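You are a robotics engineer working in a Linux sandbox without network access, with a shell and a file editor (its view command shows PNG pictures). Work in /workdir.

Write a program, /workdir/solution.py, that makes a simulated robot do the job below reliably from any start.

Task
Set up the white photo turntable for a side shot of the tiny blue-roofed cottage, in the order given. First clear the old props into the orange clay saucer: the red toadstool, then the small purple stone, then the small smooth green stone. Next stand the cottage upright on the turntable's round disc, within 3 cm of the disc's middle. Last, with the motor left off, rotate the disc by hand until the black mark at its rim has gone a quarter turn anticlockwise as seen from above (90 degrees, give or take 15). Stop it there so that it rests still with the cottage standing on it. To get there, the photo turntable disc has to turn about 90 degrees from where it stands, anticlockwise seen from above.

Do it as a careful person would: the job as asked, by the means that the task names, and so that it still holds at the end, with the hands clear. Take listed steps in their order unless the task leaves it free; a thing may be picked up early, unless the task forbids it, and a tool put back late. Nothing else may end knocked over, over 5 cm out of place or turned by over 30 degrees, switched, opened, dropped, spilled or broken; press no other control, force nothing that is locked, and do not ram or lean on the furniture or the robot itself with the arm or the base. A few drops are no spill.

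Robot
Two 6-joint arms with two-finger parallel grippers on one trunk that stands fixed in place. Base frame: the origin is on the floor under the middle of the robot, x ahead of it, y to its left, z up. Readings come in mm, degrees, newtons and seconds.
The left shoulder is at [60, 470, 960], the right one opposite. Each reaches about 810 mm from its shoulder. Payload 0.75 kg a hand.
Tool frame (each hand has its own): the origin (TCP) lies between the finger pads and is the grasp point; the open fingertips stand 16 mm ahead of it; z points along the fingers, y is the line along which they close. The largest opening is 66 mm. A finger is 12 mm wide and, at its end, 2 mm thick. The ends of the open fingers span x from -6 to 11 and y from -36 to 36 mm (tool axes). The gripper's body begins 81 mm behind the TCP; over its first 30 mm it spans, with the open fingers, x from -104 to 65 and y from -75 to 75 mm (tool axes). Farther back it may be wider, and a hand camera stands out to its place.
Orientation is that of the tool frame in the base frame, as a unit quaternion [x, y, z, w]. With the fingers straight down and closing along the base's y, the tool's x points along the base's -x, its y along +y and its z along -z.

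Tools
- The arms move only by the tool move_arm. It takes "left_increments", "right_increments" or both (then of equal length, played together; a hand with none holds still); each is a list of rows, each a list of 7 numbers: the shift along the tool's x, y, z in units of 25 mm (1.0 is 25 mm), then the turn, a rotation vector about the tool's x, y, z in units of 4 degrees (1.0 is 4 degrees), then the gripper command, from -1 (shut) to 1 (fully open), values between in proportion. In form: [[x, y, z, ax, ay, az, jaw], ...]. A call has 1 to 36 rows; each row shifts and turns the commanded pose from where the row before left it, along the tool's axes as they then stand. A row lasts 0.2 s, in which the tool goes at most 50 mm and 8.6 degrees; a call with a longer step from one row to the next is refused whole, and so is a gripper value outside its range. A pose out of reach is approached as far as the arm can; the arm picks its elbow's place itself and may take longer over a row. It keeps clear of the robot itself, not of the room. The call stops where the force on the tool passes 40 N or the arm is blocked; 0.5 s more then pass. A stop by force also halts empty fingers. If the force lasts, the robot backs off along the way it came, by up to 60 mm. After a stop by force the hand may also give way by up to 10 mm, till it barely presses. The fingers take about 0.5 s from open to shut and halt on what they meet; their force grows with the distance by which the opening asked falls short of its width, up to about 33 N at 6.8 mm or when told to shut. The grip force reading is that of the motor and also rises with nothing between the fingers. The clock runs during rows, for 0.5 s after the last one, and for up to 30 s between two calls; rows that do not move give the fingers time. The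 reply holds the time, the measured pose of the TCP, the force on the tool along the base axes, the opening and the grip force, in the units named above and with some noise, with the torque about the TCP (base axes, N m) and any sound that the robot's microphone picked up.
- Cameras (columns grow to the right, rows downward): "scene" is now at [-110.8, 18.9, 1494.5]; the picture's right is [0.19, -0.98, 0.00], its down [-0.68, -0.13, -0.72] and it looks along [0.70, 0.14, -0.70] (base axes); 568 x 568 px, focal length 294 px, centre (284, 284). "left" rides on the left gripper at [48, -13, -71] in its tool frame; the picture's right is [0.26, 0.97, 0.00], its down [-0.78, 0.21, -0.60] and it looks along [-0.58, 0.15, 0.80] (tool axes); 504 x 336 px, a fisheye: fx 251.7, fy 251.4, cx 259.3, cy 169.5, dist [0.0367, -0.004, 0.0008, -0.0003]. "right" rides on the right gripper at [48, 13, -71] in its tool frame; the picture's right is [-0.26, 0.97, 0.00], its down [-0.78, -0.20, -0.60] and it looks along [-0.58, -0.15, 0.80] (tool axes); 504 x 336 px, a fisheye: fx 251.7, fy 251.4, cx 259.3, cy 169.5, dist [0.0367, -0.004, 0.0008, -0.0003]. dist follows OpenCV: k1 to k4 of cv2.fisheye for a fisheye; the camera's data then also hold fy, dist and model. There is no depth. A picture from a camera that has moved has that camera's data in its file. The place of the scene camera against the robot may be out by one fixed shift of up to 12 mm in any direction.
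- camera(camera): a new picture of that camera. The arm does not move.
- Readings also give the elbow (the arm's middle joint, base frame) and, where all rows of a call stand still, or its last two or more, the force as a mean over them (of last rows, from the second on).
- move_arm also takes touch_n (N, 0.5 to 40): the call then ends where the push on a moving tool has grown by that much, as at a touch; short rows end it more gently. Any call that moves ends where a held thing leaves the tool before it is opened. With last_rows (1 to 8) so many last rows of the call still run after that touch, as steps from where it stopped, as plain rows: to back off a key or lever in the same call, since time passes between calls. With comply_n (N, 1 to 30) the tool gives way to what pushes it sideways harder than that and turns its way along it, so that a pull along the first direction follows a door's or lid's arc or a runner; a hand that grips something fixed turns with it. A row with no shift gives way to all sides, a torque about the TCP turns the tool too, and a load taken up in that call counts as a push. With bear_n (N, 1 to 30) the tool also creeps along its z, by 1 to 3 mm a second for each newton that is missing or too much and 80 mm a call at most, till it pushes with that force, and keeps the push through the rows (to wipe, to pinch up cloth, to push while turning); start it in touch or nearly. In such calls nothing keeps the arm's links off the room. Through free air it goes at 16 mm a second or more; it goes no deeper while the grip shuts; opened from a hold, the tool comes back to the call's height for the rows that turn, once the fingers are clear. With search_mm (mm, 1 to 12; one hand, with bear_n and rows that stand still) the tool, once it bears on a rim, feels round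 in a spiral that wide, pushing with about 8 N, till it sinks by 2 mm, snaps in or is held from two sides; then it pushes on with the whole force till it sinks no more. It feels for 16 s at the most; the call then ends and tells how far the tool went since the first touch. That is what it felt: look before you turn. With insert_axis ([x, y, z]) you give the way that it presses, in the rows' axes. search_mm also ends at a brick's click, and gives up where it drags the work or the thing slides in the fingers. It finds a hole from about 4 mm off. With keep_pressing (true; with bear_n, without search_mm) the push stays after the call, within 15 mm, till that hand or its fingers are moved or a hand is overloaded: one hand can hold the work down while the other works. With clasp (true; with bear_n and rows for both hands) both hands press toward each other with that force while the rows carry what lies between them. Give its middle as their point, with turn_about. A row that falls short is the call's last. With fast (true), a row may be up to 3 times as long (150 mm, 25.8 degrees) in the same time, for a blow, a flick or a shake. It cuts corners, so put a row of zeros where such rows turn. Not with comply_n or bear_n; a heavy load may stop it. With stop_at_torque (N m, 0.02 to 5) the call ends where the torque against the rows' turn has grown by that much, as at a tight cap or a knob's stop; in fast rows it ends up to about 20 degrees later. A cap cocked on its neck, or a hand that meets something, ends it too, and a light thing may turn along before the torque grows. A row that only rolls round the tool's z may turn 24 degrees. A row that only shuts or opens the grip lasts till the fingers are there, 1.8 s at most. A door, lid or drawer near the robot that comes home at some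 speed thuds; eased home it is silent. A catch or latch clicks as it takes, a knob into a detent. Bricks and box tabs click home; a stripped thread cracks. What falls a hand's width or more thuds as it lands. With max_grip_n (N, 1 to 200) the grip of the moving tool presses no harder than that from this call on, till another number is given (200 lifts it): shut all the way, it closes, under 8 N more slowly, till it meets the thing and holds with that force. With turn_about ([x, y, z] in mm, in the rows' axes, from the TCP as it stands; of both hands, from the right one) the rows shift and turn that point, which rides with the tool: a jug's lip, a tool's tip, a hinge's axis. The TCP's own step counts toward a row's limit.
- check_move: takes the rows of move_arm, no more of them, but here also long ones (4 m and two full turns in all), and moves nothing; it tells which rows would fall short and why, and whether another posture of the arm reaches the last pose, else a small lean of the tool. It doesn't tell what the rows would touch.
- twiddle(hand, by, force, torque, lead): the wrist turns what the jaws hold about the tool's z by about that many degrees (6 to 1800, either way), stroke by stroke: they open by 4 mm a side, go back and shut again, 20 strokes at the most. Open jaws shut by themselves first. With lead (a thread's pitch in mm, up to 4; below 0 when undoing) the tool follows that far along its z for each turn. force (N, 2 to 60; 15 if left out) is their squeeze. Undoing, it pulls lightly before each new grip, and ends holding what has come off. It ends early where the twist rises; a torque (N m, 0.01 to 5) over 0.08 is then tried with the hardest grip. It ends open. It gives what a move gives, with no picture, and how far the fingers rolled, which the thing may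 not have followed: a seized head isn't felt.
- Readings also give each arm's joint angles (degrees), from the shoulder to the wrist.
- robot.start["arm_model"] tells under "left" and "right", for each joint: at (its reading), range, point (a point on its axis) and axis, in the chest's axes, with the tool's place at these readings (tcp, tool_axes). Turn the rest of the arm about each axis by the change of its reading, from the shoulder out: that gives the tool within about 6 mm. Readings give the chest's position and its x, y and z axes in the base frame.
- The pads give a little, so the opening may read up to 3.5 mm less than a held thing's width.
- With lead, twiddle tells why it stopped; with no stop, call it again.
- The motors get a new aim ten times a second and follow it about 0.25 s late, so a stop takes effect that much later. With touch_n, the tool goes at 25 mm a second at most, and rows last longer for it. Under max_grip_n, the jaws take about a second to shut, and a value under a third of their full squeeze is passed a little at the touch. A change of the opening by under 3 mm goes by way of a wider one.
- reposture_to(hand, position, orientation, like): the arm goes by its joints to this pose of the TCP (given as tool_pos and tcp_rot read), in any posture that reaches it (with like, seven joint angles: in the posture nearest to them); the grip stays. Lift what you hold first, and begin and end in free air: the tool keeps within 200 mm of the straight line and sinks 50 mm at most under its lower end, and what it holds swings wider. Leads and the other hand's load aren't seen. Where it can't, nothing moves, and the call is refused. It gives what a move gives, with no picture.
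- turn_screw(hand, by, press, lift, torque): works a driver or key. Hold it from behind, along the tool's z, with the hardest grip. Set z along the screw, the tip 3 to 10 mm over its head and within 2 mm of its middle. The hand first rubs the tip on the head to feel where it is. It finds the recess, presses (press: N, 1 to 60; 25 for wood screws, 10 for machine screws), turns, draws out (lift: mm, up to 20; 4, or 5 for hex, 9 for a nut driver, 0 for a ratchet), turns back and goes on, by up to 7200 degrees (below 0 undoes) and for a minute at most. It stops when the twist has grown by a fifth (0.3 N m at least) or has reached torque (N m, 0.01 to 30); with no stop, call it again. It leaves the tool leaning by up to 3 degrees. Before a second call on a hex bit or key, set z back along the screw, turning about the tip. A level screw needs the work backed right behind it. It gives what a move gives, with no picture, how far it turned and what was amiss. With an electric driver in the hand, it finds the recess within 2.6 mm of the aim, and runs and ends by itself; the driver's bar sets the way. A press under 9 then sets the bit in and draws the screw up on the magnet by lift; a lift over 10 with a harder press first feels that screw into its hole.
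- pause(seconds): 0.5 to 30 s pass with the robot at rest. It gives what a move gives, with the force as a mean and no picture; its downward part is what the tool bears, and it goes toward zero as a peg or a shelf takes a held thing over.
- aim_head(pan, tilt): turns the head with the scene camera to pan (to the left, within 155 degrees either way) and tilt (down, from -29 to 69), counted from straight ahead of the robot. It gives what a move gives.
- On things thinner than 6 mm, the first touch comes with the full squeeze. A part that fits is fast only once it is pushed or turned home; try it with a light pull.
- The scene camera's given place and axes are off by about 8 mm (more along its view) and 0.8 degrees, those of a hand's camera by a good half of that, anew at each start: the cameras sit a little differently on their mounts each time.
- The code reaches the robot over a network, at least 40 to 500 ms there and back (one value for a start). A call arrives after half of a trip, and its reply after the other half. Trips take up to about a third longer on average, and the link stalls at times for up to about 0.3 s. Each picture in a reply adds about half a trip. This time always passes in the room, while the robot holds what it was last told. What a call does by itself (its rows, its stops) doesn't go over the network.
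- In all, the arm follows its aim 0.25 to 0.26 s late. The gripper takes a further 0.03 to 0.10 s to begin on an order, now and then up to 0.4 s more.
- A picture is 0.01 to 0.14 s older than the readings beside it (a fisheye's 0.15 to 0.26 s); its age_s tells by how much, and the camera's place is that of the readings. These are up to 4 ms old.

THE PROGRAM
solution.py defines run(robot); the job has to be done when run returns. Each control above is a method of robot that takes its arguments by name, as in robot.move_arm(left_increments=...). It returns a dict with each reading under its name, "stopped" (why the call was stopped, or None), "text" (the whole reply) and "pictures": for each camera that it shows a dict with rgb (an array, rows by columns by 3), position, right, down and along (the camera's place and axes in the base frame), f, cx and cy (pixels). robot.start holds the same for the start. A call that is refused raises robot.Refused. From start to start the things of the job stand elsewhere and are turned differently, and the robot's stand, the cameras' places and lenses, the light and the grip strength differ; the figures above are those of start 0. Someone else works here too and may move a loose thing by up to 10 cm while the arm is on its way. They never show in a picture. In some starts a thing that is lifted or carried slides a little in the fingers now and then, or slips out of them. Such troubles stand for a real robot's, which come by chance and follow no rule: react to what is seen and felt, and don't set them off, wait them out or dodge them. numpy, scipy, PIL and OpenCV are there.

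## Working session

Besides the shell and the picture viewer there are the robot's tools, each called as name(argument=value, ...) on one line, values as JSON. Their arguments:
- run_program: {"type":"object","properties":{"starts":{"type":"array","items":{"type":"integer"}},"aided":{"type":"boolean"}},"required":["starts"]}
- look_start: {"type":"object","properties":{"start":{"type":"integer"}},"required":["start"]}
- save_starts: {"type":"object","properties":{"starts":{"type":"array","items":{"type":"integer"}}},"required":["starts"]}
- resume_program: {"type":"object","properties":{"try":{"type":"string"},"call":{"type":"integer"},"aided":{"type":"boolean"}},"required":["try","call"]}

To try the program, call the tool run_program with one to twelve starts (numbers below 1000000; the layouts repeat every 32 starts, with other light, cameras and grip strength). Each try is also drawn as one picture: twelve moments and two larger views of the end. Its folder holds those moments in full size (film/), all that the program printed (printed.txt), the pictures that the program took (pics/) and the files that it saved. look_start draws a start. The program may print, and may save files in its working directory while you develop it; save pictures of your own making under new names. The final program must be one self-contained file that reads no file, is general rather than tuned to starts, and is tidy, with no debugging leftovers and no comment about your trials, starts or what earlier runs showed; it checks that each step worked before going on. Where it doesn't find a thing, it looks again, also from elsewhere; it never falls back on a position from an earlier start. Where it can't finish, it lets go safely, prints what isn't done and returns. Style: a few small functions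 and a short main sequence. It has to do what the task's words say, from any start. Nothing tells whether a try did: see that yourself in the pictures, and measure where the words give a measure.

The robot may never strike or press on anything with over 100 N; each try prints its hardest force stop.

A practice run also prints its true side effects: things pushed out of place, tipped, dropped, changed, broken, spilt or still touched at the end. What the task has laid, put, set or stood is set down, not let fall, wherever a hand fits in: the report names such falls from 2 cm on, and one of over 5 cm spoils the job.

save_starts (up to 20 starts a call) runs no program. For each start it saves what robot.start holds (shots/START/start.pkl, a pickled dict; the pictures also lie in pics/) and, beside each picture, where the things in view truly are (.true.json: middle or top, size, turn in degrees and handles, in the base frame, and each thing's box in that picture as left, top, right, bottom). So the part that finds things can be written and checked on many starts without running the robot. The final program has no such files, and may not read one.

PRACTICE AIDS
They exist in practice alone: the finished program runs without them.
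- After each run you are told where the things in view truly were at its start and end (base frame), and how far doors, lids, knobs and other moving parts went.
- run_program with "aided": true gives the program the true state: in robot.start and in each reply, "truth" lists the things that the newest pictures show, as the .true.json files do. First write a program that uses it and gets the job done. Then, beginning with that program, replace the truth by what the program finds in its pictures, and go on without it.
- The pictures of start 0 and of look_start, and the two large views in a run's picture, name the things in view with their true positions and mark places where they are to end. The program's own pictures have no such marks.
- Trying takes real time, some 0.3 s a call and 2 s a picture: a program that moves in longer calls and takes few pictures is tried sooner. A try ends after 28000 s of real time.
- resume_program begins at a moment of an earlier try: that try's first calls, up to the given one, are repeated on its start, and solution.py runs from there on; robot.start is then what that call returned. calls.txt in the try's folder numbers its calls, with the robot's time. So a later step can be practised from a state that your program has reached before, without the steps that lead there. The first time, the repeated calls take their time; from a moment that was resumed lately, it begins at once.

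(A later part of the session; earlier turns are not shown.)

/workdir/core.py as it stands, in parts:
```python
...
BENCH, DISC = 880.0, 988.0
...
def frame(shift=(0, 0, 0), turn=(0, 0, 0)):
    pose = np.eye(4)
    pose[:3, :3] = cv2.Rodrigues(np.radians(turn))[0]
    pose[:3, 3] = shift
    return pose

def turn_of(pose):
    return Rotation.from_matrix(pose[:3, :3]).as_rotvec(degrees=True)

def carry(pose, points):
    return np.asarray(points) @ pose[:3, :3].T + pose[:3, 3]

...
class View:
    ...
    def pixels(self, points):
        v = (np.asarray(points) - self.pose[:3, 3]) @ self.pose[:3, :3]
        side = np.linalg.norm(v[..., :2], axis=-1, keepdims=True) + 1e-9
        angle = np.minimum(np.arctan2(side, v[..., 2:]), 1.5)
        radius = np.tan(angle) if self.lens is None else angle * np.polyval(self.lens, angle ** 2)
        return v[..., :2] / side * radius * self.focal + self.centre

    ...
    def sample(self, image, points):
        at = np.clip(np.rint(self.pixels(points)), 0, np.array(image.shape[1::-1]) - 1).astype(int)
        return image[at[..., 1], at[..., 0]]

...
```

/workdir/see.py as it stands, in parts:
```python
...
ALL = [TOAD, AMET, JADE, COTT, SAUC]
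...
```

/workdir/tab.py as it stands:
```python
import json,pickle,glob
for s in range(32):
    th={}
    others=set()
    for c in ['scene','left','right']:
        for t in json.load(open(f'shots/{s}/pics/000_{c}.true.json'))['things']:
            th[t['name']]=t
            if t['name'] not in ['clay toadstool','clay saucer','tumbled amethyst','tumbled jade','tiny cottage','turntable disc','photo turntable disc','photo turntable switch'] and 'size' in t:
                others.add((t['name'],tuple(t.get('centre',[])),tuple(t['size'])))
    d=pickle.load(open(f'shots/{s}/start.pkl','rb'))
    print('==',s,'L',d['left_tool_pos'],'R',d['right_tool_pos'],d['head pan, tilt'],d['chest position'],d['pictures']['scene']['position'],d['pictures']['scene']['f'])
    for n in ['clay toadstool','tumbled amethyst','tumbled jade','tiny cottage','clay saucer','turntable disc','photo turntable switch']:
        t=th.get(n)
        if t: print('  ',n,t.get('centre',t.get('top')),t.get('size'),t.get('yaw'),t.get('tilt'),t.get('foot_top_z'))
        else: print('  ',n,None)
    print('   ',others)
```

```bash
cd /workdir && python tab.py 2>&1 | head -50; ls runs runs/007_start26 shots/0 shots/0/pics; cat shots/0/pics/*scene*.true.json | head -c 3500; cat mont.py
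```

```text
== 0 L [305.3, 180.7, 1168.9] R [300.8, -470.6, 1157.9] [11.1, 44.2] [-0.0, -0.0, 960.0] [-110.8   18.9 1494.5] 294.3
   clay toadstool [464.0, 146.0, 1002.0] [28.0, 28.0, 29.0] 28.0 0 [988.0, 1017.0]
   tumbled amethyst [491.0, 279.0, 997.0] [30.0, 21.0, 17.0] -55.0 0 [988.0, 1005.0]
   tumbled jade [385.0, -129.0, 889.0] [34.0, 27.0, 18.0] 180.0 0 [880.0, 898.0]
   tiny cottage [470.0, -35.0, 898.0] [36.0, 30.0, 37.0] -2.0 0 [880.0, 917.0]
   clay saucer [370.0, -28.0, 889.0] [92.0, 92.0, 18.0] -2.0 0 [880.0, 898.0]
   turntable disc [490.0, 220.0, 988.0] [140.0, 140.0] -90.0 None None
   photo turntable switch [327.0, 320.0, 932.0] None None None None
    {('clip jar', (430.0, -504.0, 962.0), (108.0, 107.0, 165.0)), ('clip jar', (430.0, -344.0, 962.0), (108.0, 107.0, 165.0)), ('small spray bottle', (570.0, -564.0, 992.0), (99.0, 52.0, 225.0))}
== 1 L [204.6, 697.5, 1160.4] R [300.4, -470.2, 1158.6] [15.2, 44.7] [0.1, -0.1, 960.1] [-112.8   25.6 1493.7] 216.1
   clay toadstool [511.0, 256.0, 1002.0] [28.0, 28.0, 29.0] 110.0 0 [988.0, 1017.0]
   tumbled amethyst [436.0, 224.0, 997.0] [30.0, 21.0, 17.0] 53.0 0 [988.0, 1005.0]
   tumbled jade [464.0, 35.0, 889.0] [34.0, 27.0, 18.0] 128.0 0 [880.0, 898.0]
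   tiny cottage [511.0, -27.0, 898.0] [36.0, 30.0, 37.0] -139.0 0 [880.0, 917.0]
   clay saucer [370.0, 34.0, 889.0] [92.0, 92.0, 18.0] -11.0 0 [880.0, 898.0]
   turntable disc [490.0, 270.0, 988.0] [140.0, 140.0] -90.0 None None
   photo turntable switch None
    {('clip jar', (430.0, -400.0, 962.0), (108.0, 107.0, 165.0)), ('clip jar', (430.0, -240.0, 962.0), (108.0, 107.0, 165.0)), ('small spray bottle', (570.0, -460.0, 992.0), (99.0, 52.0, 225.0))}
== 2 L [255.4, 656.2, 1161.0] R [267.2, -112.8, 1168.3] [4.8, 49.2] [-0.1, -0.1, 959.9] [-114.9    7.7 1486.2] 239.5
   clay toadstool [545.0, 248.0, 1002.0] [28.0, 28.0, 29.0] 47.0 0 [988.0, 1017.0]
   tumbled amethyst [569.0, 177.0, 997.0] [30.0, 21.0, 17.0] -30.0 0 [988.0, 1005.0]
   tumbled jade [524.0, -245.0, 889.0] [34.0, 27.0, 18.0] -38.0 0 [880.0, 898.0]
   tiny cottage [510.0, -126.0, 898.0] [36.0, 30.0, 37.0] -133.0 0 [880.0, 917.0]
   clay saucer [397.0, -112.0, 889.0] [92.0, 92.0, 18.0] -168.0 0 [880.0, 898.0]
   turntable disc [540.0, 220.0, 988.0] [140.0, 140.0] -90.0 None None
   photo turntable switch [377.0, 320.0, 932.0] None None None None
    {('fern leaf', (420.0, 800.0, 881.0), (96.0, 40.0, 2.0)), ('clip jar', (480.0, -357.0, 962.0), (108.0, 107.0, 165.0)), ('fern leaf', (560.0, 800.0, 881.0), (96.0, 40.0, 2.0))}
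== 3 L [300.2, 470.4, 1163.0] R [265.5, -117.2, 1168.3] [-5.0, 54.1] [-0.2, -0.0, 960.1] [-121.2   -7.5 1478.5] 242.9
   clay toadstool [466.0, 89.0, 1002.0] [28.0, 28.0, 29.0] 65.0 0 [988.0, 1017.0]
   tumbled amethyst [392.0, 175.0, 997.0] [30.0, 21.0, 17.0] -10.0 0 [988.0, 1005.0]
   tumbled jade [316.0, -254.0, 889.0] [34.0, 27.0, 18.0] 104.0 0 [880.0, 898.0]
   tiny cottage [456.0, -143.0, 898.0] [36.0, 30.0, 37.0] 33.0 0 [880.0, 917.0]
   clay saucer [357.0, -157.0, 889.0] [92.0, 92.0, 18.0] 160.0 0 [880.0, 898.0]
   turntable disc [440.0, 120.0, 988.0] [140.0, 140.0] -90.0 None None
   photo turntable switch [277.0, 220.0, 932.0] None None None None
    {('fern leaf', (460.0, 700.0, 881.0), (96.0, 40.0, 2.0)), ('fern leaf', (320.0, 700.0, 881.0), (96.0, 40.0, 2.0)), ('clip jar', (380.0, -399.0, 962.0), (108.0, 107.0, 165.0))}
== 4 L [203.0, 699.0, 1163.0] R [300.4, -469.8, 1158.3] [9.2, 32.4] [0.1, -0.0, 959.9] [-100.    17.3 1515.9] 287.9
   clay toadstool [589.0, 301.0, 1002.0] [28.0, 28.0, 29.0] 113.0 0 [988.0, 1017.0]
   tumbled amethyst [502.0, 310.0, 997.0] [30.0, 21.0, 17.0] -27.0 0 [988.0, 1005.0]
   tumbled jade [468.0, -78.0, 889.0] [34.0, 27.0, 18.0] -121.0 0 [880.0, 898.0]
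   tiny cottage [533.0, 109.0, 898.0] [36.0, 30.0, 37.0] -40.0 0 [880.0, 917.0]
   clay saucer [520.0, 19.0, 889.0] [92.0, 92.0, 18.0] 177.0 0 [880.0, 898.0]
   turntable disc [540.0, 320.0, 988.0] [140.0, 140.0] -90.0 None None
   photo turntable switch None
    {('clip jar', (480.0, -351.0, 962.0), (108.0, 107.0, 165.0)), ('clip jar', (480.0, -191.0, 962.0), (108.0, 107.0, 165.0)), ('small spray bottle', (620.0, -411.0, 992.0), (99.0, 52.0, 225.0))}
== 5 L [263.7, 120.7, 1169.2] R [268.0, -111.2, 1168.1] [7.8, 53.5] [0.2, -0.0, 959.9] [-120.8   11.7 1479.5] 295.2
   clay toadstool [386.0, 193.0, 1002.0] [28.0, 28.0, 29.0] -21.0 0 [988.0, 1017.0]
   tumbled amethyst [383.0, 241.0, 997.0] [30.0, 21.0, 17.0] 80.0 0 [988.0, 1005.0]
   tumbled jade [443.0, -261.0, 889.0] [34.0, 27.0, 18.0] -155.0 0 [880.0, 898.0]
   tiny cottage [449.0, -170.0, 898.0] [36.0, 30.0, 37.0] -119.0 0 [880.0, 917.0]
runs:
002_start1
004_start0
005_start0
005_start32
006_start9
007_start26
007_start37
007_start48
007_start53
007_start61
007_start62

runs/007_start26:
cal.pkl
calls.txt
film
film.png
log.pkl
pics
printed.txt
solution.py

shots/0:
pics
start.pkl

shots/0/pics:
000_left.json
000_left.png
000_left.true.json
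000_right.json
000_right.png
000_right.true.json
000_scene.json
000_scene.png
000_scene.true.json
{"time_s": 0.0, "things": [{"name": "clay toadstool", "centre": [464.0, 146.0, 1002.0], "size": [28.0, 28.0, 29.0], "yaw": 28.0, "tilt": 0, "foot_top_z": [988.0, 1017.0], "box": [267, 259, 277, 271]}, {"name": "clay saucer", "centre": [370.0, -28.0, 889.0], "size": [92.0, 92.0, 18.0], "yaw": -2.0, "tilt": 0, "foot_top_z": [880.0, 898.0], "box": [313, 315, 349, 344]}, {"name": "tumbled amethyst", "centre": [491.0, 279.0, 997.0], "size": [30.0, 21.0, 17.0], "yaw": -55.0, "tilt": 0, "foot_top_z": [988.0, 1005.0], "box": [222, 249, 233, 258]}, {"name": "tumbled jade", "centre": [385.0, -129.0, 889.0], "size": [34.0, 27.0, 18.0], "yaw": 180.0, "tilt": 0, "foot_top_z": [880.0, 898.0], "box": [365, 327, 376, 339]}, {"name": "tiny cottage", "centre": [470.0, -35.0, 898.0], "size": [36.0, 30.0, 37.0], "yaw": -2.0, "tilt": 0, "foot_top_z": [880.0, 917.0], "box": [331, 292, 342, 309]}, {"name": "turntable disc", "top": [490.0, 220.0, 988.0], "size": [140.0, 140.0], "yaw": -90.0}, {"name": "photo turntable disc", "centre": [490.0, 220.0, 982.0], "moves": "turns", "axis": [0.0, 0.0, 1.0], "pivot": [490.0, 220.0, 980.0], "now": 0.0, "shut_open": [0.0, 360.0], "box": [202, 233, 294, 294]}, {"name": "clip jar clip", "centre": [374.0, -504.0, 1047.0], "handles": [[374.0, -504.0, 1055.0]], "moves": "turns", "axis": [0.0, -1.0, 0.0], "pivot": [374.0, -504.0, 1023.0], "now": 0.0, "shut_open": [0.0, 150.0]}, {"name": "clip jar lid", "centre": [429.0, -504.0, 1052.0], "handles": [[385.0, -504.0, 1052.0]], "moves": "turns", "axis": [0.0, 1.0, 0.0], "pivot": [482.0, -504.0, 1041.0], "now": -0.0, "shut_open": [0.0, 220.0], "box": [538, 281, 568, 313]}, {"name": "clip jar clip", "centre": [374.0, -344.0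, 1047.0], "handles": [[374.0, -344.0, 1055.0]], "moves": "turns", "axis": [0.0, -1.0, 0.0], "pivot": [374.0, -344.0, 1023.0], "now": 0.0, "shut_open": [0.0, 150.0], "box": [480, 303, 501, 316]}, {"name": "clip jar lid", "centre": [429.0, -344.0, 1052.0], "handles": [[385.0, -344.0, 1052.0]], "moves": "turns", "axis": [0.0, 1.0, 0.0], "pivot": [482.0, -344.0, 1041.0], "now": -0.0, "shut_open": [0.0, 220.0], "box": [461, 271, 511, 308]}, {"name": "clip jar", "centre": [430.0, -504.0, 962.0], "size": [108.0, 107.0, 165.0], "yaw": -90.0, "tilt": 0, "foot_top_z": [880.0, 1045.0], "box": [498, 286, 568, 362]}, {"name": "small spray bottle trigger", "centre": [539.0, -564.0, 1060.0], "handles": [[532.0, -564.0, 1055.0]], "moves": "turns", "axis": [0.0, -1.0, 0.0], "pivot": [543.0, -564.0, 1083.0], "now": -0.0, "shut_open": [0.0, 20.0]}, {"name": "photo turntable switch", "centre": [327.0, 320.0, 932.0], "handles": [[322.0, 320.0, 932.0]], "moves": "turns", "axis": [1.0, 0.0, 0.0], "pivot": [340.0, 320.0, 932.0], "now": 0.0, "shut_open": [0.0, 90.0], "box": [186, 302, 202, 318]}, {"name": "clip jar", "centre": [430.0, -344.0, 962.0], "size": [108.0, 107.0, 165.0], "yaw": -90.0, "tilt": 0, "foot_top_z": [880.0, 1045.0], "box": [432, 276, 508, 350]}, {"name": "small spray bottle", "centre": [570.0, -564.0, 992.0], "size": [99.0, 52.0, 225.0], "yaw": 0.0, "tilt": 0, "foot_top_z": [880.0, 1105.0], "box": [513, 236, 568, 315]}]}import pickle,numpy as np,cv2
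for k in range(4):
    ims=[]
    for s in range(8*k,8*k+8):
        d=pickle.load(open(f'shots/{s}/start.pkl','rb'))
        im=d['pictures']['scene']['rgb'][130:430,40:540,::-1].copy()
        cv2.putText(im,str(s),(5,20),0,.7,(0,255,255),2)
        ims.append(im)
    cv2.imwrite(f'v/m{k}.png',np.vstack([np.hstack(ims[i:i+2]) for i in range(0,8,2)]))
```

View /workdir/start0/pics/000_scene.png

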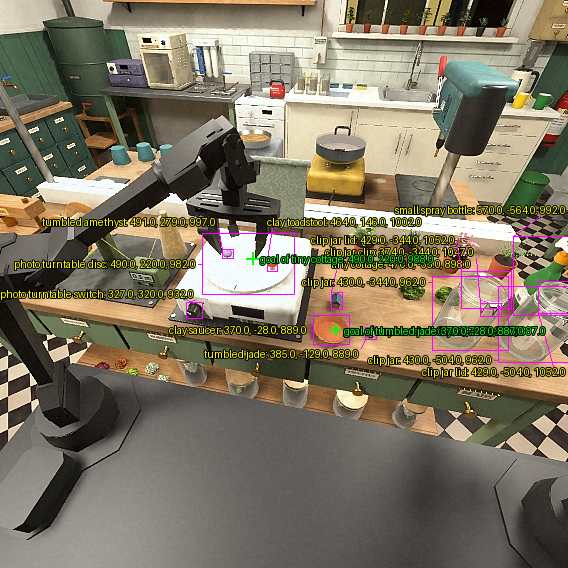

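```bash
cd /workdir && cat > tab2.py <<'E'
import json,glob,numpy as np
def truth(s):
    T={}
    for f in sorted(glob.glob(f'shots/{s}/pics/*.true.json')):
        for t in json.load(open(f))['things']:
            T.setdefault(t['name'],[])
            if t not in T[t['name']]: T[t['name']].append(t)
    return T
if __name__=='__main__':
  for s in range(32):
    T=truth(s);g=lambda n:(lambda t:'%4d %4d %4d'%(*t['centre'][:2],t['yaw']))(T[n][0]) if n in T else '      --      '
    C=T['turntable disc'][0]['top']
    print('%2d C %d %3d |T'%(s,*C[:2]),g('clay toadstool')[:9],'|A',g('tumbled amethyst'),'|J',g('tumbled jade'),'|H',g('tiny cottage'),'|S',g('clay saucer')[:9],'|jar',max([t['centre'][1] for t in T.get('clip jar',[])] or [0]))
E
python tab2.py; python - <<'E'
import pickle,glob,cv2,numpy as np
ims=[]
for f in sorted(glob.glob('/workdir/runs/007*/log.pkl')):
    st,log=pickle.load(open(f,'rb'));ims.append(log[0]['pic']['rgb'][120:420,:,::-1])
cv2.imwrite('/workdir/v/a.png',np.vstack([np.hstack(ims[i:i+2]) for i in (0,2,4)]))
E
```

```text
 0 C 490 220 |T  464  146 |A  491  279  -55 |J  385 -129  180 |H  470  -35   -2 |S  370  -28 |jar -344.0
 1 C 490 270 |T  511  256 |A  436  224   53 |J  464   35  128 |H  511  -27 -139 |S  370   34 |jar -240.0
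 2 C 540 220 |T  545  248 |A  569  177  -30 |J  524 -245  -38 |H  510 -126 -133 |S  397 -112 |jar -357.0
 3 C 440 120 |T  466   89 |A  392  175  -10 |J  316 -254  104 |H  456 -143   33 |S  357 -157 |jar -399.0
 4 C 540 320 |T  589  301 |A  502  310  -27 |J  468  -78 -121 |H  533  109  -40 |S  520   19 |jar -191.0
 5 C 440 220 |T  386  193 |A  383  241   80 |J  443 -261 -155 |H  449 -170 -119 |S  322  -21 |jar -347.0
 6 C 540 320 |T  577  316 |A  465  372    7 |J  475  -80   19 |H  551   30 -142 |S  453   38 |jar -253.0
 7 C 440 320 |T  498  312 |A  437  361  121 |J  449  -68  -65 |H  529   58   96 |S  298   65 |jar -249.0
 8 C 540 320 |T  583  270 |A  614  340   59 |J  521  -68  125 |H  573   39   69 |S  415   46 |jar -194.0
 9 C 490 220 |T  565  262 |A  510  194   87 |J  345 -200  -51 |H  448  -83   -1 |S  349  -37 |jar -338.0
10 C 440 220 |T  388  197 |A  410  291  -63 |J  449 -160   72 |H  314   -5 -163 |S  295 -156 |jar -304.0
11 C 490 270 |T  560  322 |A  535  257   40 |J  487 -108  147 |H  601   -2  163 |S  425   18 |jar -296.0
12 C 440 320 |T  465  258 |A  472  335  167 |J  421   73   17 |H  585   84 -114 |S  400  -56 |jar -255.0
13 C 490  70 |T  534   57 |A  425  113  114 |J  493 -352   30 |H  556 -287  -29 |S  365 -165 |jar -486.0
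14 C 490 320 |T  431  246 |A  491  344  -95 |J  389 -103  -11 |H  571   65 -134 |S  477   10 |jar -188.0
15 C 540 320 |T  475  378 |A  541  346 -179 |J  521    8  -20 |H  580   88    0 |S  417   72 |jar -220.0
16 C 490 170 |T  523  208 |A  469  238   48 |J  494 -157   46 |H  568 -171 -126 |S  389  -64 |jar -386.0
17 C 440 320 |T  473  316 |A  417  291  -87 |J  458  -73 -153 |H  559   16  -94 |S  414   87 |jar -206.0
18 C 440 220 |T  412  142 |A  438  233  -98 |J  379 -172  -19 |H  507 -135   99 |S  432  -10 |jar -308.0
19 C 590 270 |T  622  280 |A  527  286  -61 |J  500 -218  -90 |H  615    2  -11 |S  450   43 |jar -307.0
20 C 590 270 |T  528  193 |A  514  322 -172 |J  576 -131   83 |H  669 -100 -166 |S  469  -61 |jar -290.0
21 C 440 220 |T  387  168 |A  416  231   75 |J  301 -213 -152 |H  513  -42  111 |S  385 -136 |jar -361.0
22 C 440 270 |T  473  349 |A  434  297  -77 |J  459 -162 -174 |H  497  -59 -165 |S  347  -92 |jar -280.0
23 C 590 270 |T  512  301 |A  567  286   42 |J  495 -150 -113 |H  683  -83   22 |S  492   10 |jar -294.0
24 C 540 220 |T  535  187 |A  496  244   82 |J  490 -173   51 |H  557  -58  -11 |S  416   -5 |jar -295.0
25 C 440 220 |T  371  151 |A  467  143   -2 |J  464 -163   79 |H  334    1  103 |S  324 -138 |jar -349.0
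26 C 440 220 |T  365  196 |A  496  212  130 |J  461 -152 -109 |H  454  -25   93 |S  331  -32 |jar -306.0
27 C 540 270 |T  581  338 |A  573  274   11 |J  568  -46  -17 |H  472   18   -4 |S  478 -120 |jar -270.0
28 C 540 270 |T  617  227 |A  546  279 -143 |J  601  -89   56 |H  536  -34   35 |S  402   22 |jar -295.0
29 C 490 170 |T  415  173 |A  449  230  171 |J  542 -145   21 |H  488  -43  -99 |S  372  -54 |jar -395.0
30 C 440 220 |T  393  203 |A  461  265  -69 |J  384  -48  -90 |H  413 -102   34 |S  302 -167 |jar -360.0
31 C 590 170 |T  670  135 |A  627  191 -152 |J  484 -251  -62 |H  632 -213 -175 |S  450  -90 |jar 0
```

View /workdir/v/a.png

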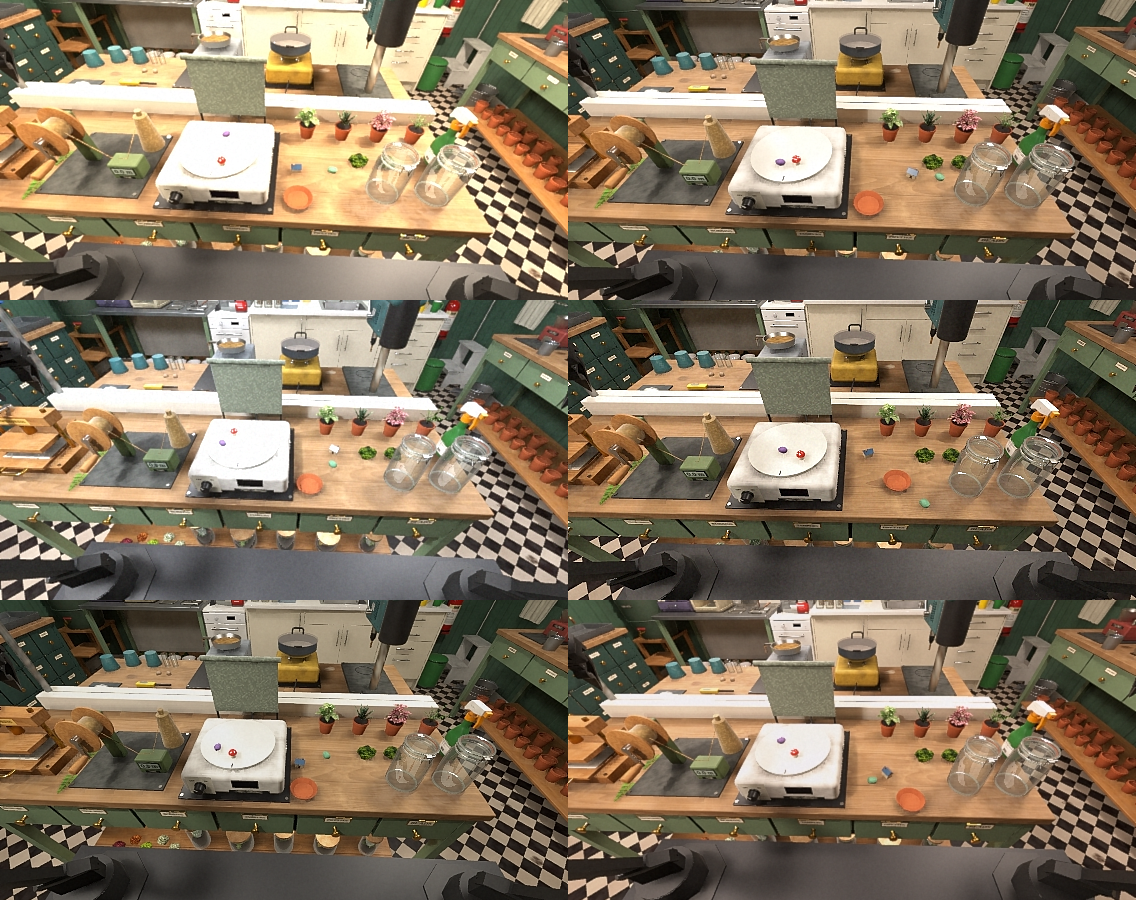

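```bash
cd /workdir && python - <<'E'
import pickle,glob,cv2,numpy as np
st,log=pickle.load(open('runs/007_start61/log.pkl','rb'))
ims=[]
for i,e in enumerate(log):
    if e['h']=='scene': continue
    im=cv2.resize(e['pic']['rgb'][:,:,::-1],None,fx=.66,fy=.66,interpolation=cv2.INTER_AREA).copy();cv2.putText(im,'%d %s %s'%(i,e['h'],e['tag'][-8:]),(3,14),0,.5,(0,255,255),1);ims.append(im)
while len(ims)%4: ims.append(0*im)
cv2.imwrite('v/a.png',np.vstack([np.hstack(ims[i:i+4]) for i in range(0,len(ims),4)]))
print(st.keys(), st['arm_model']['left'])
E
```

```text
dict_keys(['stopped', 'text', 'time', 'left_tool_pos', 'left_tcp_rot', 'left_ft_force', 'left_torque', 'left_gripper_width', 'left_finger_force', 'left_joint angles', 'left_elbow', 'right_tool_pos', 'right_tcp_rot', 'right_ft_force', 'right_torque', 'right_gripper_width', 'right_finger_force', 'right_joint angles', 'right_elbow', 'chest position', 'chest axes', 'head pan, tilt', 'truth', 'pictures', 'arm_model']) {'at': [49.47, 7.15, 0.0, 59.68, 0.02, 113.83, 49.42], 'range': [[-175.0, 175.0], [-104.0, 70.0], [0.0, 0.0], [2.0, 178.0], [-175.0, 175.0], [-105.0, 126.0], [-175.0, 175.0]], 'point': [[60.0, 470.0, -48.1], [60.0, 470.0, 0.0], [60.0, 470.0, 0.0], [122.6, 396.7, 290.3], [242.1, 257.0, 369.0], [301.9, 187.1, 408.3], [301.0, 188.0, 303.6]], 'axis': [[0.0, 0.0, -1.0], [0.7601, 0.6498, 0.0], [0.0, 0.0, 0.0], [0.7601, 0.6498, 0.0], [-0.5974, 0.6988, -0.3935], [0.7602, 0.6497, -0.0004], [0.0077, -0.0084, 0.9999]], 'slides': [False, False, False, False, False, False, False], 'tcp': [300.4, 188.8, 208.6], 'tool_axes': [[-1.0, 0.0002, 0.0069], [0.0003, 1.0, 0.0084], [-0.0069, 0.0084, -0.9999]]}
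```

View /workdir/v/a.png

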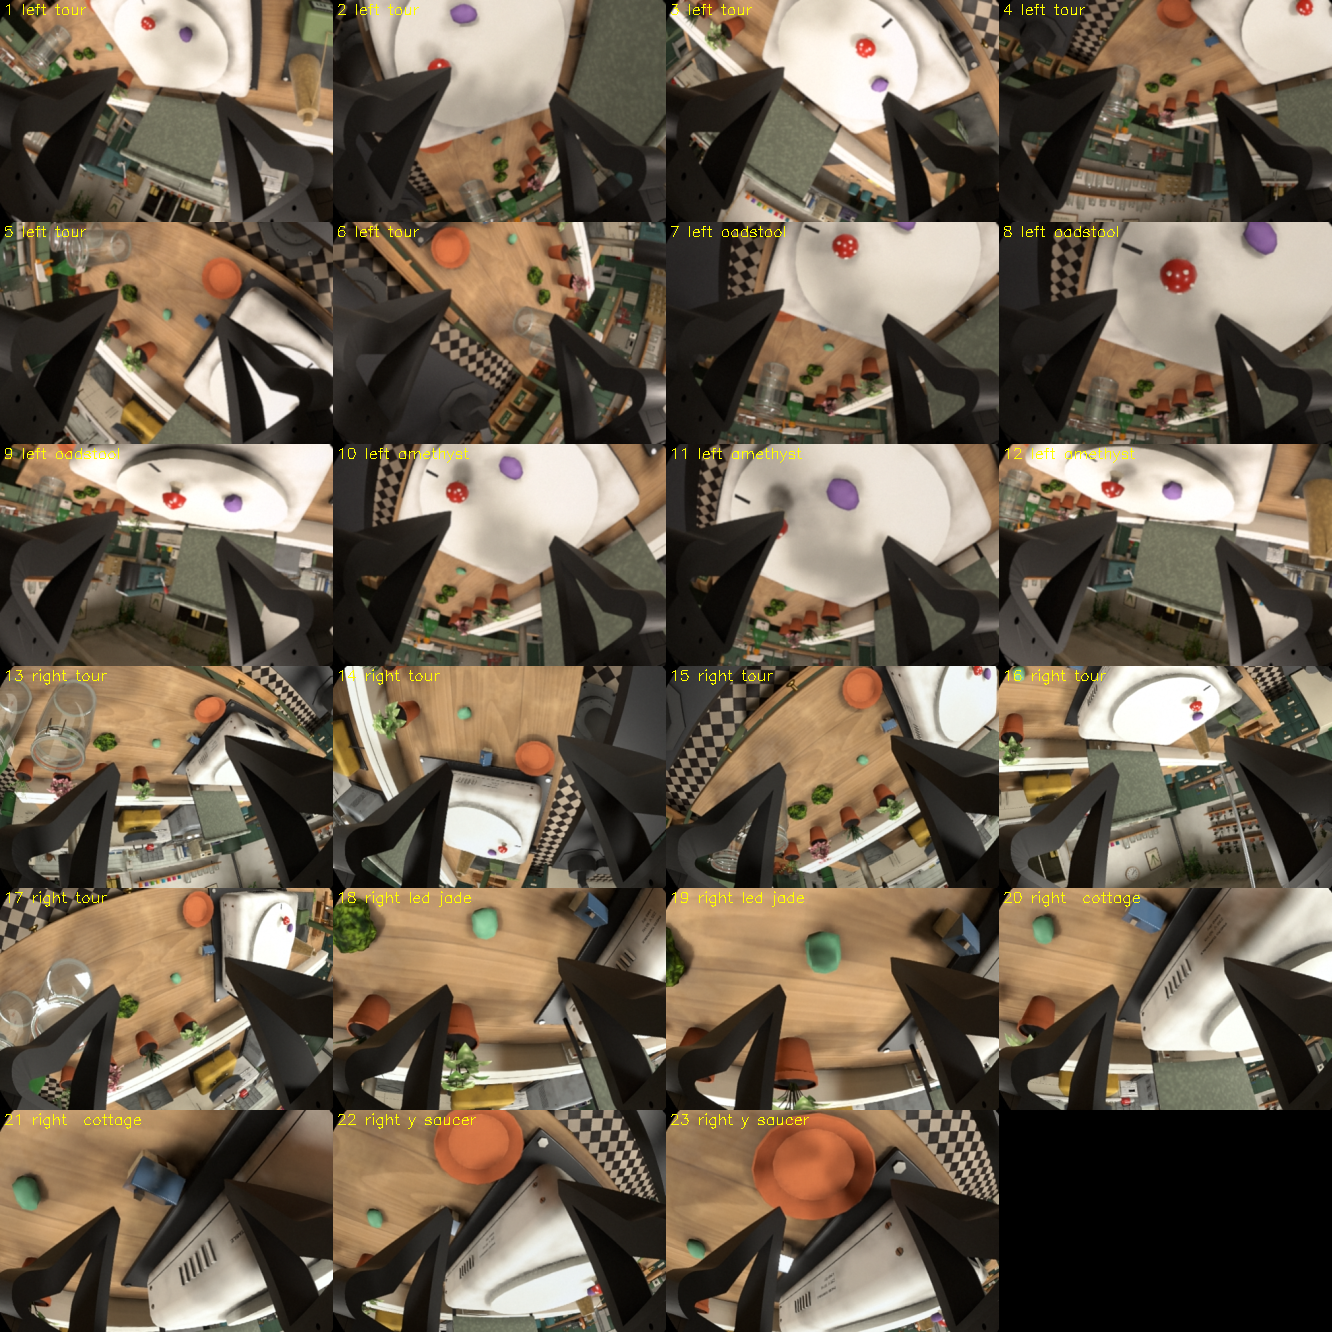

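```bash
cd /workdir && python - <<'E'
from see import *
import pickle,glob
ims=[]
for f in sorted(glob.glob('runs/007*/log.pkl')):
    st,log=pickle.load(open(f,'rb'));cal=pickle.load(open(f.replace('log','cal'),'rb'))
    last={}
    for i,e in enumerate(log):
        for t in e['truth']:
            if t['name'] in [a.name for a in ALL]:
                if t['name'] in last and np.linalg.norm(np.subtract(last[t['name']],t['centre']))>2: print(f,i,e['tag'],t['name'],last[t['name']],t['centre'])
                last[t['name']]=t['centre']
    e=log[21];t=[t for t in e['truth'] if t['name']=='tiny cottage'][0]
    v=View(e['pic']);v.pose=cal[21][0];u=v.pixels(t['centre'])
    im=cv2.getRectSubPix(e['pic']['rgb'][:,:,::-1].copy(),(130,130),tuple(map(float,u)));ims.append(cv2.resize(im,None,fx=3,fy=3,interpolation=cv2.INTER_CUBIC))
im=np.vstack([np.hstack(ims[:3]),np.hstack(ims[3:])])
cv2.imwrite('v/a.png',(255*(im/255)**.7).astype(np.uint8))
E
```

```text
(no output)
```

View /workdir/v/a.png

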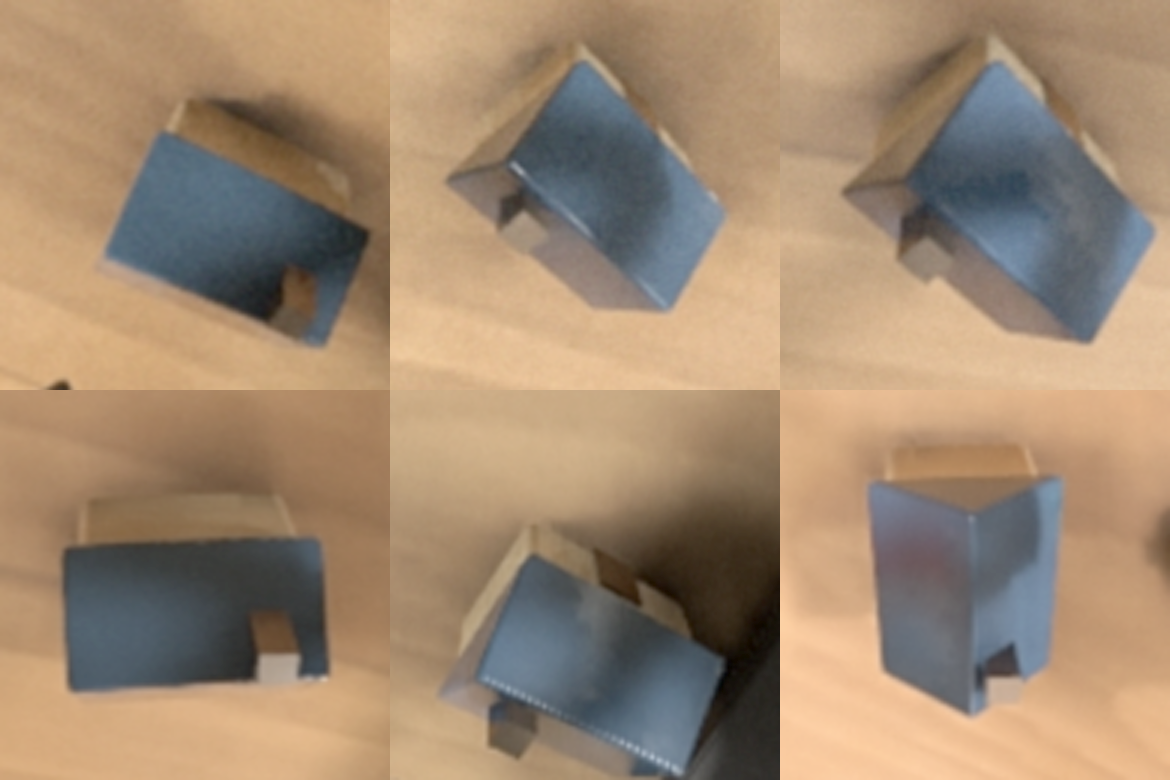

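```bash
cd /workdir && python - <<'E'
from see import *
import pickle,glob
np.set_printoptions(precision=1,suppress=True)
F=sorted(glob.glob('runs/007*/log.pkl'))
# (sx,sy,kind): kind e eave, r ridge, w wall foot
P={1:[((580,62),-1,1,'e'),((725,213),1,1,'e'),((511,162),-1,0,'r'),((667,311),1,0,'r'),((447,182),-1,-1,'e'),((597,308),1,-1,'e'),((578,40),-1,1,'w')],
2:[((996,62),-1,1,'e'),((1156,230),1,1,'e'),((908,182),-1,0,'r'),((1088,343),1,0,'r'),((843,191),-1,-1,'e'),((1005,328),1,-1,'e'),((992,33),-1,1,'w')],
5:[((868,482),-1,-1,'e'),((1062,478),-1,1,'e'),((972,516),-1,0,'r'),((974,716),1,0,'r'),((882,669),1,-1,'e'),((1049,664),1,1,'e'),((888,450),-1,-1,'w'),((1030,446),-1,1,'w')],
3:[((64,548),-1,1,'e'),((320,539),1,1,'e'),((68,691),-1,0,'r'),((329,678),1,0,'r'),((82,499),-1,1,'w'),((281,494),1,1,'w')]}
for k,pts in P.items():
    f=F[k];st,log=pickle.load(open(f,'rb'));cal=pickle.load(open(f.replace('log','cal'),'rb'))
    e=log[21];t=[t for t in e['truth'] if t['name']=='tiny cottage'][0]
    v=View(e['pic']);v.pose=cal[21][0];u=v.pixels(t['centre'])
    px=(np.array([p[0] for p in pts])-[390*(k%3),390*(k//3)]-194.5)/3+u
    def res(x):
        a,b,z0,z1,wa,wb=x[3:]
        M=[{'e':(sx*a,sy*b,z0),'r':(sx*a,0,z1),'w':(sx*wa,sy*wb,0)}[c] for _,sx,sy,c in pts]
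        return np.r_[(v.pixels(carry(frame((x[0],x[1],880),x[2]*Z),M))-px).ravel(),(a-18)*3,(a-wa-b+wb)*1,(z0-22)*.02]
    r=min((least_squares(res,[*t['centre'][:2],t['yaw']+d,18,15,22,36,16,13]) for d in(0,180)),key=lambda r:r.cost)
    print(r.x[:3]-[*t['centre'][:2],t['yaw']],r.x[3:],abs(r.fun).mean().round(2))
E
```

```text
[  1.8   1.7 179.8] [18.  14.5 14.7 28.1 17.1 13.5] 0.28
[  1.1   4.4 180. ] [18.  14.7 19.2 33.4 15.8 12.4] 0.21
[-0.1 -1.7 -0.6] [17.8 14.7 18.  31.6 16.1 12.3] 0.33
[ 6.   1.9 -0.4] [18.  13.9 18.5 32.9 16.  11.9] 0.11
```

```bash
cd /workdir && cat > an9.py <<'E'
from see import *
from tab2 import truth
import pickle,glob,time
from scipy import ndimage
def grid(*axes): return np.stack(np.meshgrid(*axes, indexing='ij'), axis=-1).reshape(-1, len(axes))
def find_turntable(view):
    along = np.arange(-130, 131, 20)
    def border(size, z): return np.vstack([grid([-size], along, [z]), grid(along, [-size], [z])])
    parts = [(grid(along[::3], along[::3], [DISC - 15]), 1), (border(151, BENCH + 22), 0.5), (border(164, BENCH + 6), -1),
             (border(176, BENCH + 6), -1), (border(185, BENCH), 1)]
    light = np.log(view.light + 20)
    def score(poses):
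        return sum(weight * view.sample(light, [carry(p, points) for p in poses]).mean(axis=1) for points, weight in parts)
    poses = [frame(p) for p in grid(range(330, 720, 8), range(-100, 500, 8), [0])]
    rough = poses[score(poses).argmax()]
    poses = [rough @ frame((x, y, 0), yaw * Z) for x, y, yaw in grid(range(-14, 15, 2), range(-14, 15, 2), range(-8, 9))]
    s=score(poses)
    return poses[s.argmax()],s.max()
if __name__=='__main__':
  D=[(f[10:17],pickle.load(open(f,'rb'))[1][0]['pic'],int(f[14:16])%32) for f in sorted(glob.glob('runs/007*/log.pkl'))]
  D+=[(s,pickle.load(open(f'shots/{s}/start.pkl','rb'))['pictures']['scene'],s) for s in range(32)]
  ims=[]
  for n,p,s in D:
    v=View(p);t=time.time();P,sc=find_turntable(v);C=truth(s)['turntable disc'][0]['top']
    print(n,(P[:2,3]-C[:2]).round(),turn_of(P)[2].round(),sc.round(1),end=' | ')
    G=carry(P,grid(range(260,-230,-3),range(-100,-900,-3),[BENCH])).reshape(164,267,3)
    b=v.sample(v.blue,G);r=v.sample(v.red,G);l=v.sample(v.light,G)
    w=(slice(50,150),slice(30,110))
    d=np.hypot(b-np.median(b[w]),r-np.median(r[w]))
    ims.append(np.hstack([v.sample(v.rgb,G)[...,::-1].astype(np.uint8),cv2.applyColorMap(np.clip(d*640,0,255).astype(np.uint8),cv2.COLORMAP_JET)]))
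  cv2.imwrite('v/a.png',np.vstack([np.hstack(ims[i:i+3]) for i in range(0,21,3)]))
E
python an9.py
```

```text
tart26/ [18.  8.] -1.0 4.8 | tart37/ [  4. -10.] 0.0 4.9 | tart48/ [ 8. -4.] 0.0 4.7 | tart53/ [26.  8.] 1.0 5.1 | tart61/ [ 4. 10.] 0.0 4.9 | tart62/ [22.  2.] 0.0 4.8 | 0 [ 6. 20.] 0.0 4.8 | 1 [ 6. 22.] 2.0 4.8 | 2 [6. 6.] 1.0 4.8 | 3 [ 12. -10.] -1.0 4.7 | 4 [ 2. -6.] 0.0 4.9 | 5 [ 8. 16.] 1.0 4.8 | 6 [18. 12.] 1.0 4.7 | 7 [24.  4.] 0.0 5.1 | 8 [18.  4.] -1.0 4.9 | 9 [-2. 16.] 0.0 4.7 | 10 [0. 4.] 0.0 4.8 | 11 [4. 0.] 0.0 5.0 | 12 [0. 4.] 0.0 5.1 | 13 [ 12. -14.] 0.0 4.3 | 14 [18.  4.] 0.0 4.8 | 15 [-4.  6.] 2.0 4.7 | 16 [6. 4.] 1.0 4.4 | 17 [22. 22.] 0.0 4.8 | 18 [10. 18.] 1.0 4.8 | 19 [20.  6.] 0.0 4.9 | 20 [ 2. -6.] 0.0 4.4 | 21 [22. -6.] 0.0 4.7 | 22 [10.  2.] 0.0 5.0 | 23 [-22. -10.] 0.0 4.5 | 24 [6. 4.] -1.0 4.9 | 25 [-4.  4.] 0.0 4.5 | 26 [12.  4.] -1.0 4.6 | 27 [  8. -12.] 0.0 4.6 | 28 [4. 6.] 1.0 4.9 | 29 [ 12. -10.] 0.0 4.7 | 30 [-6. 12.] 0.0 4.8 | 31 [20. -6.] -1.0 4.7 | 
```

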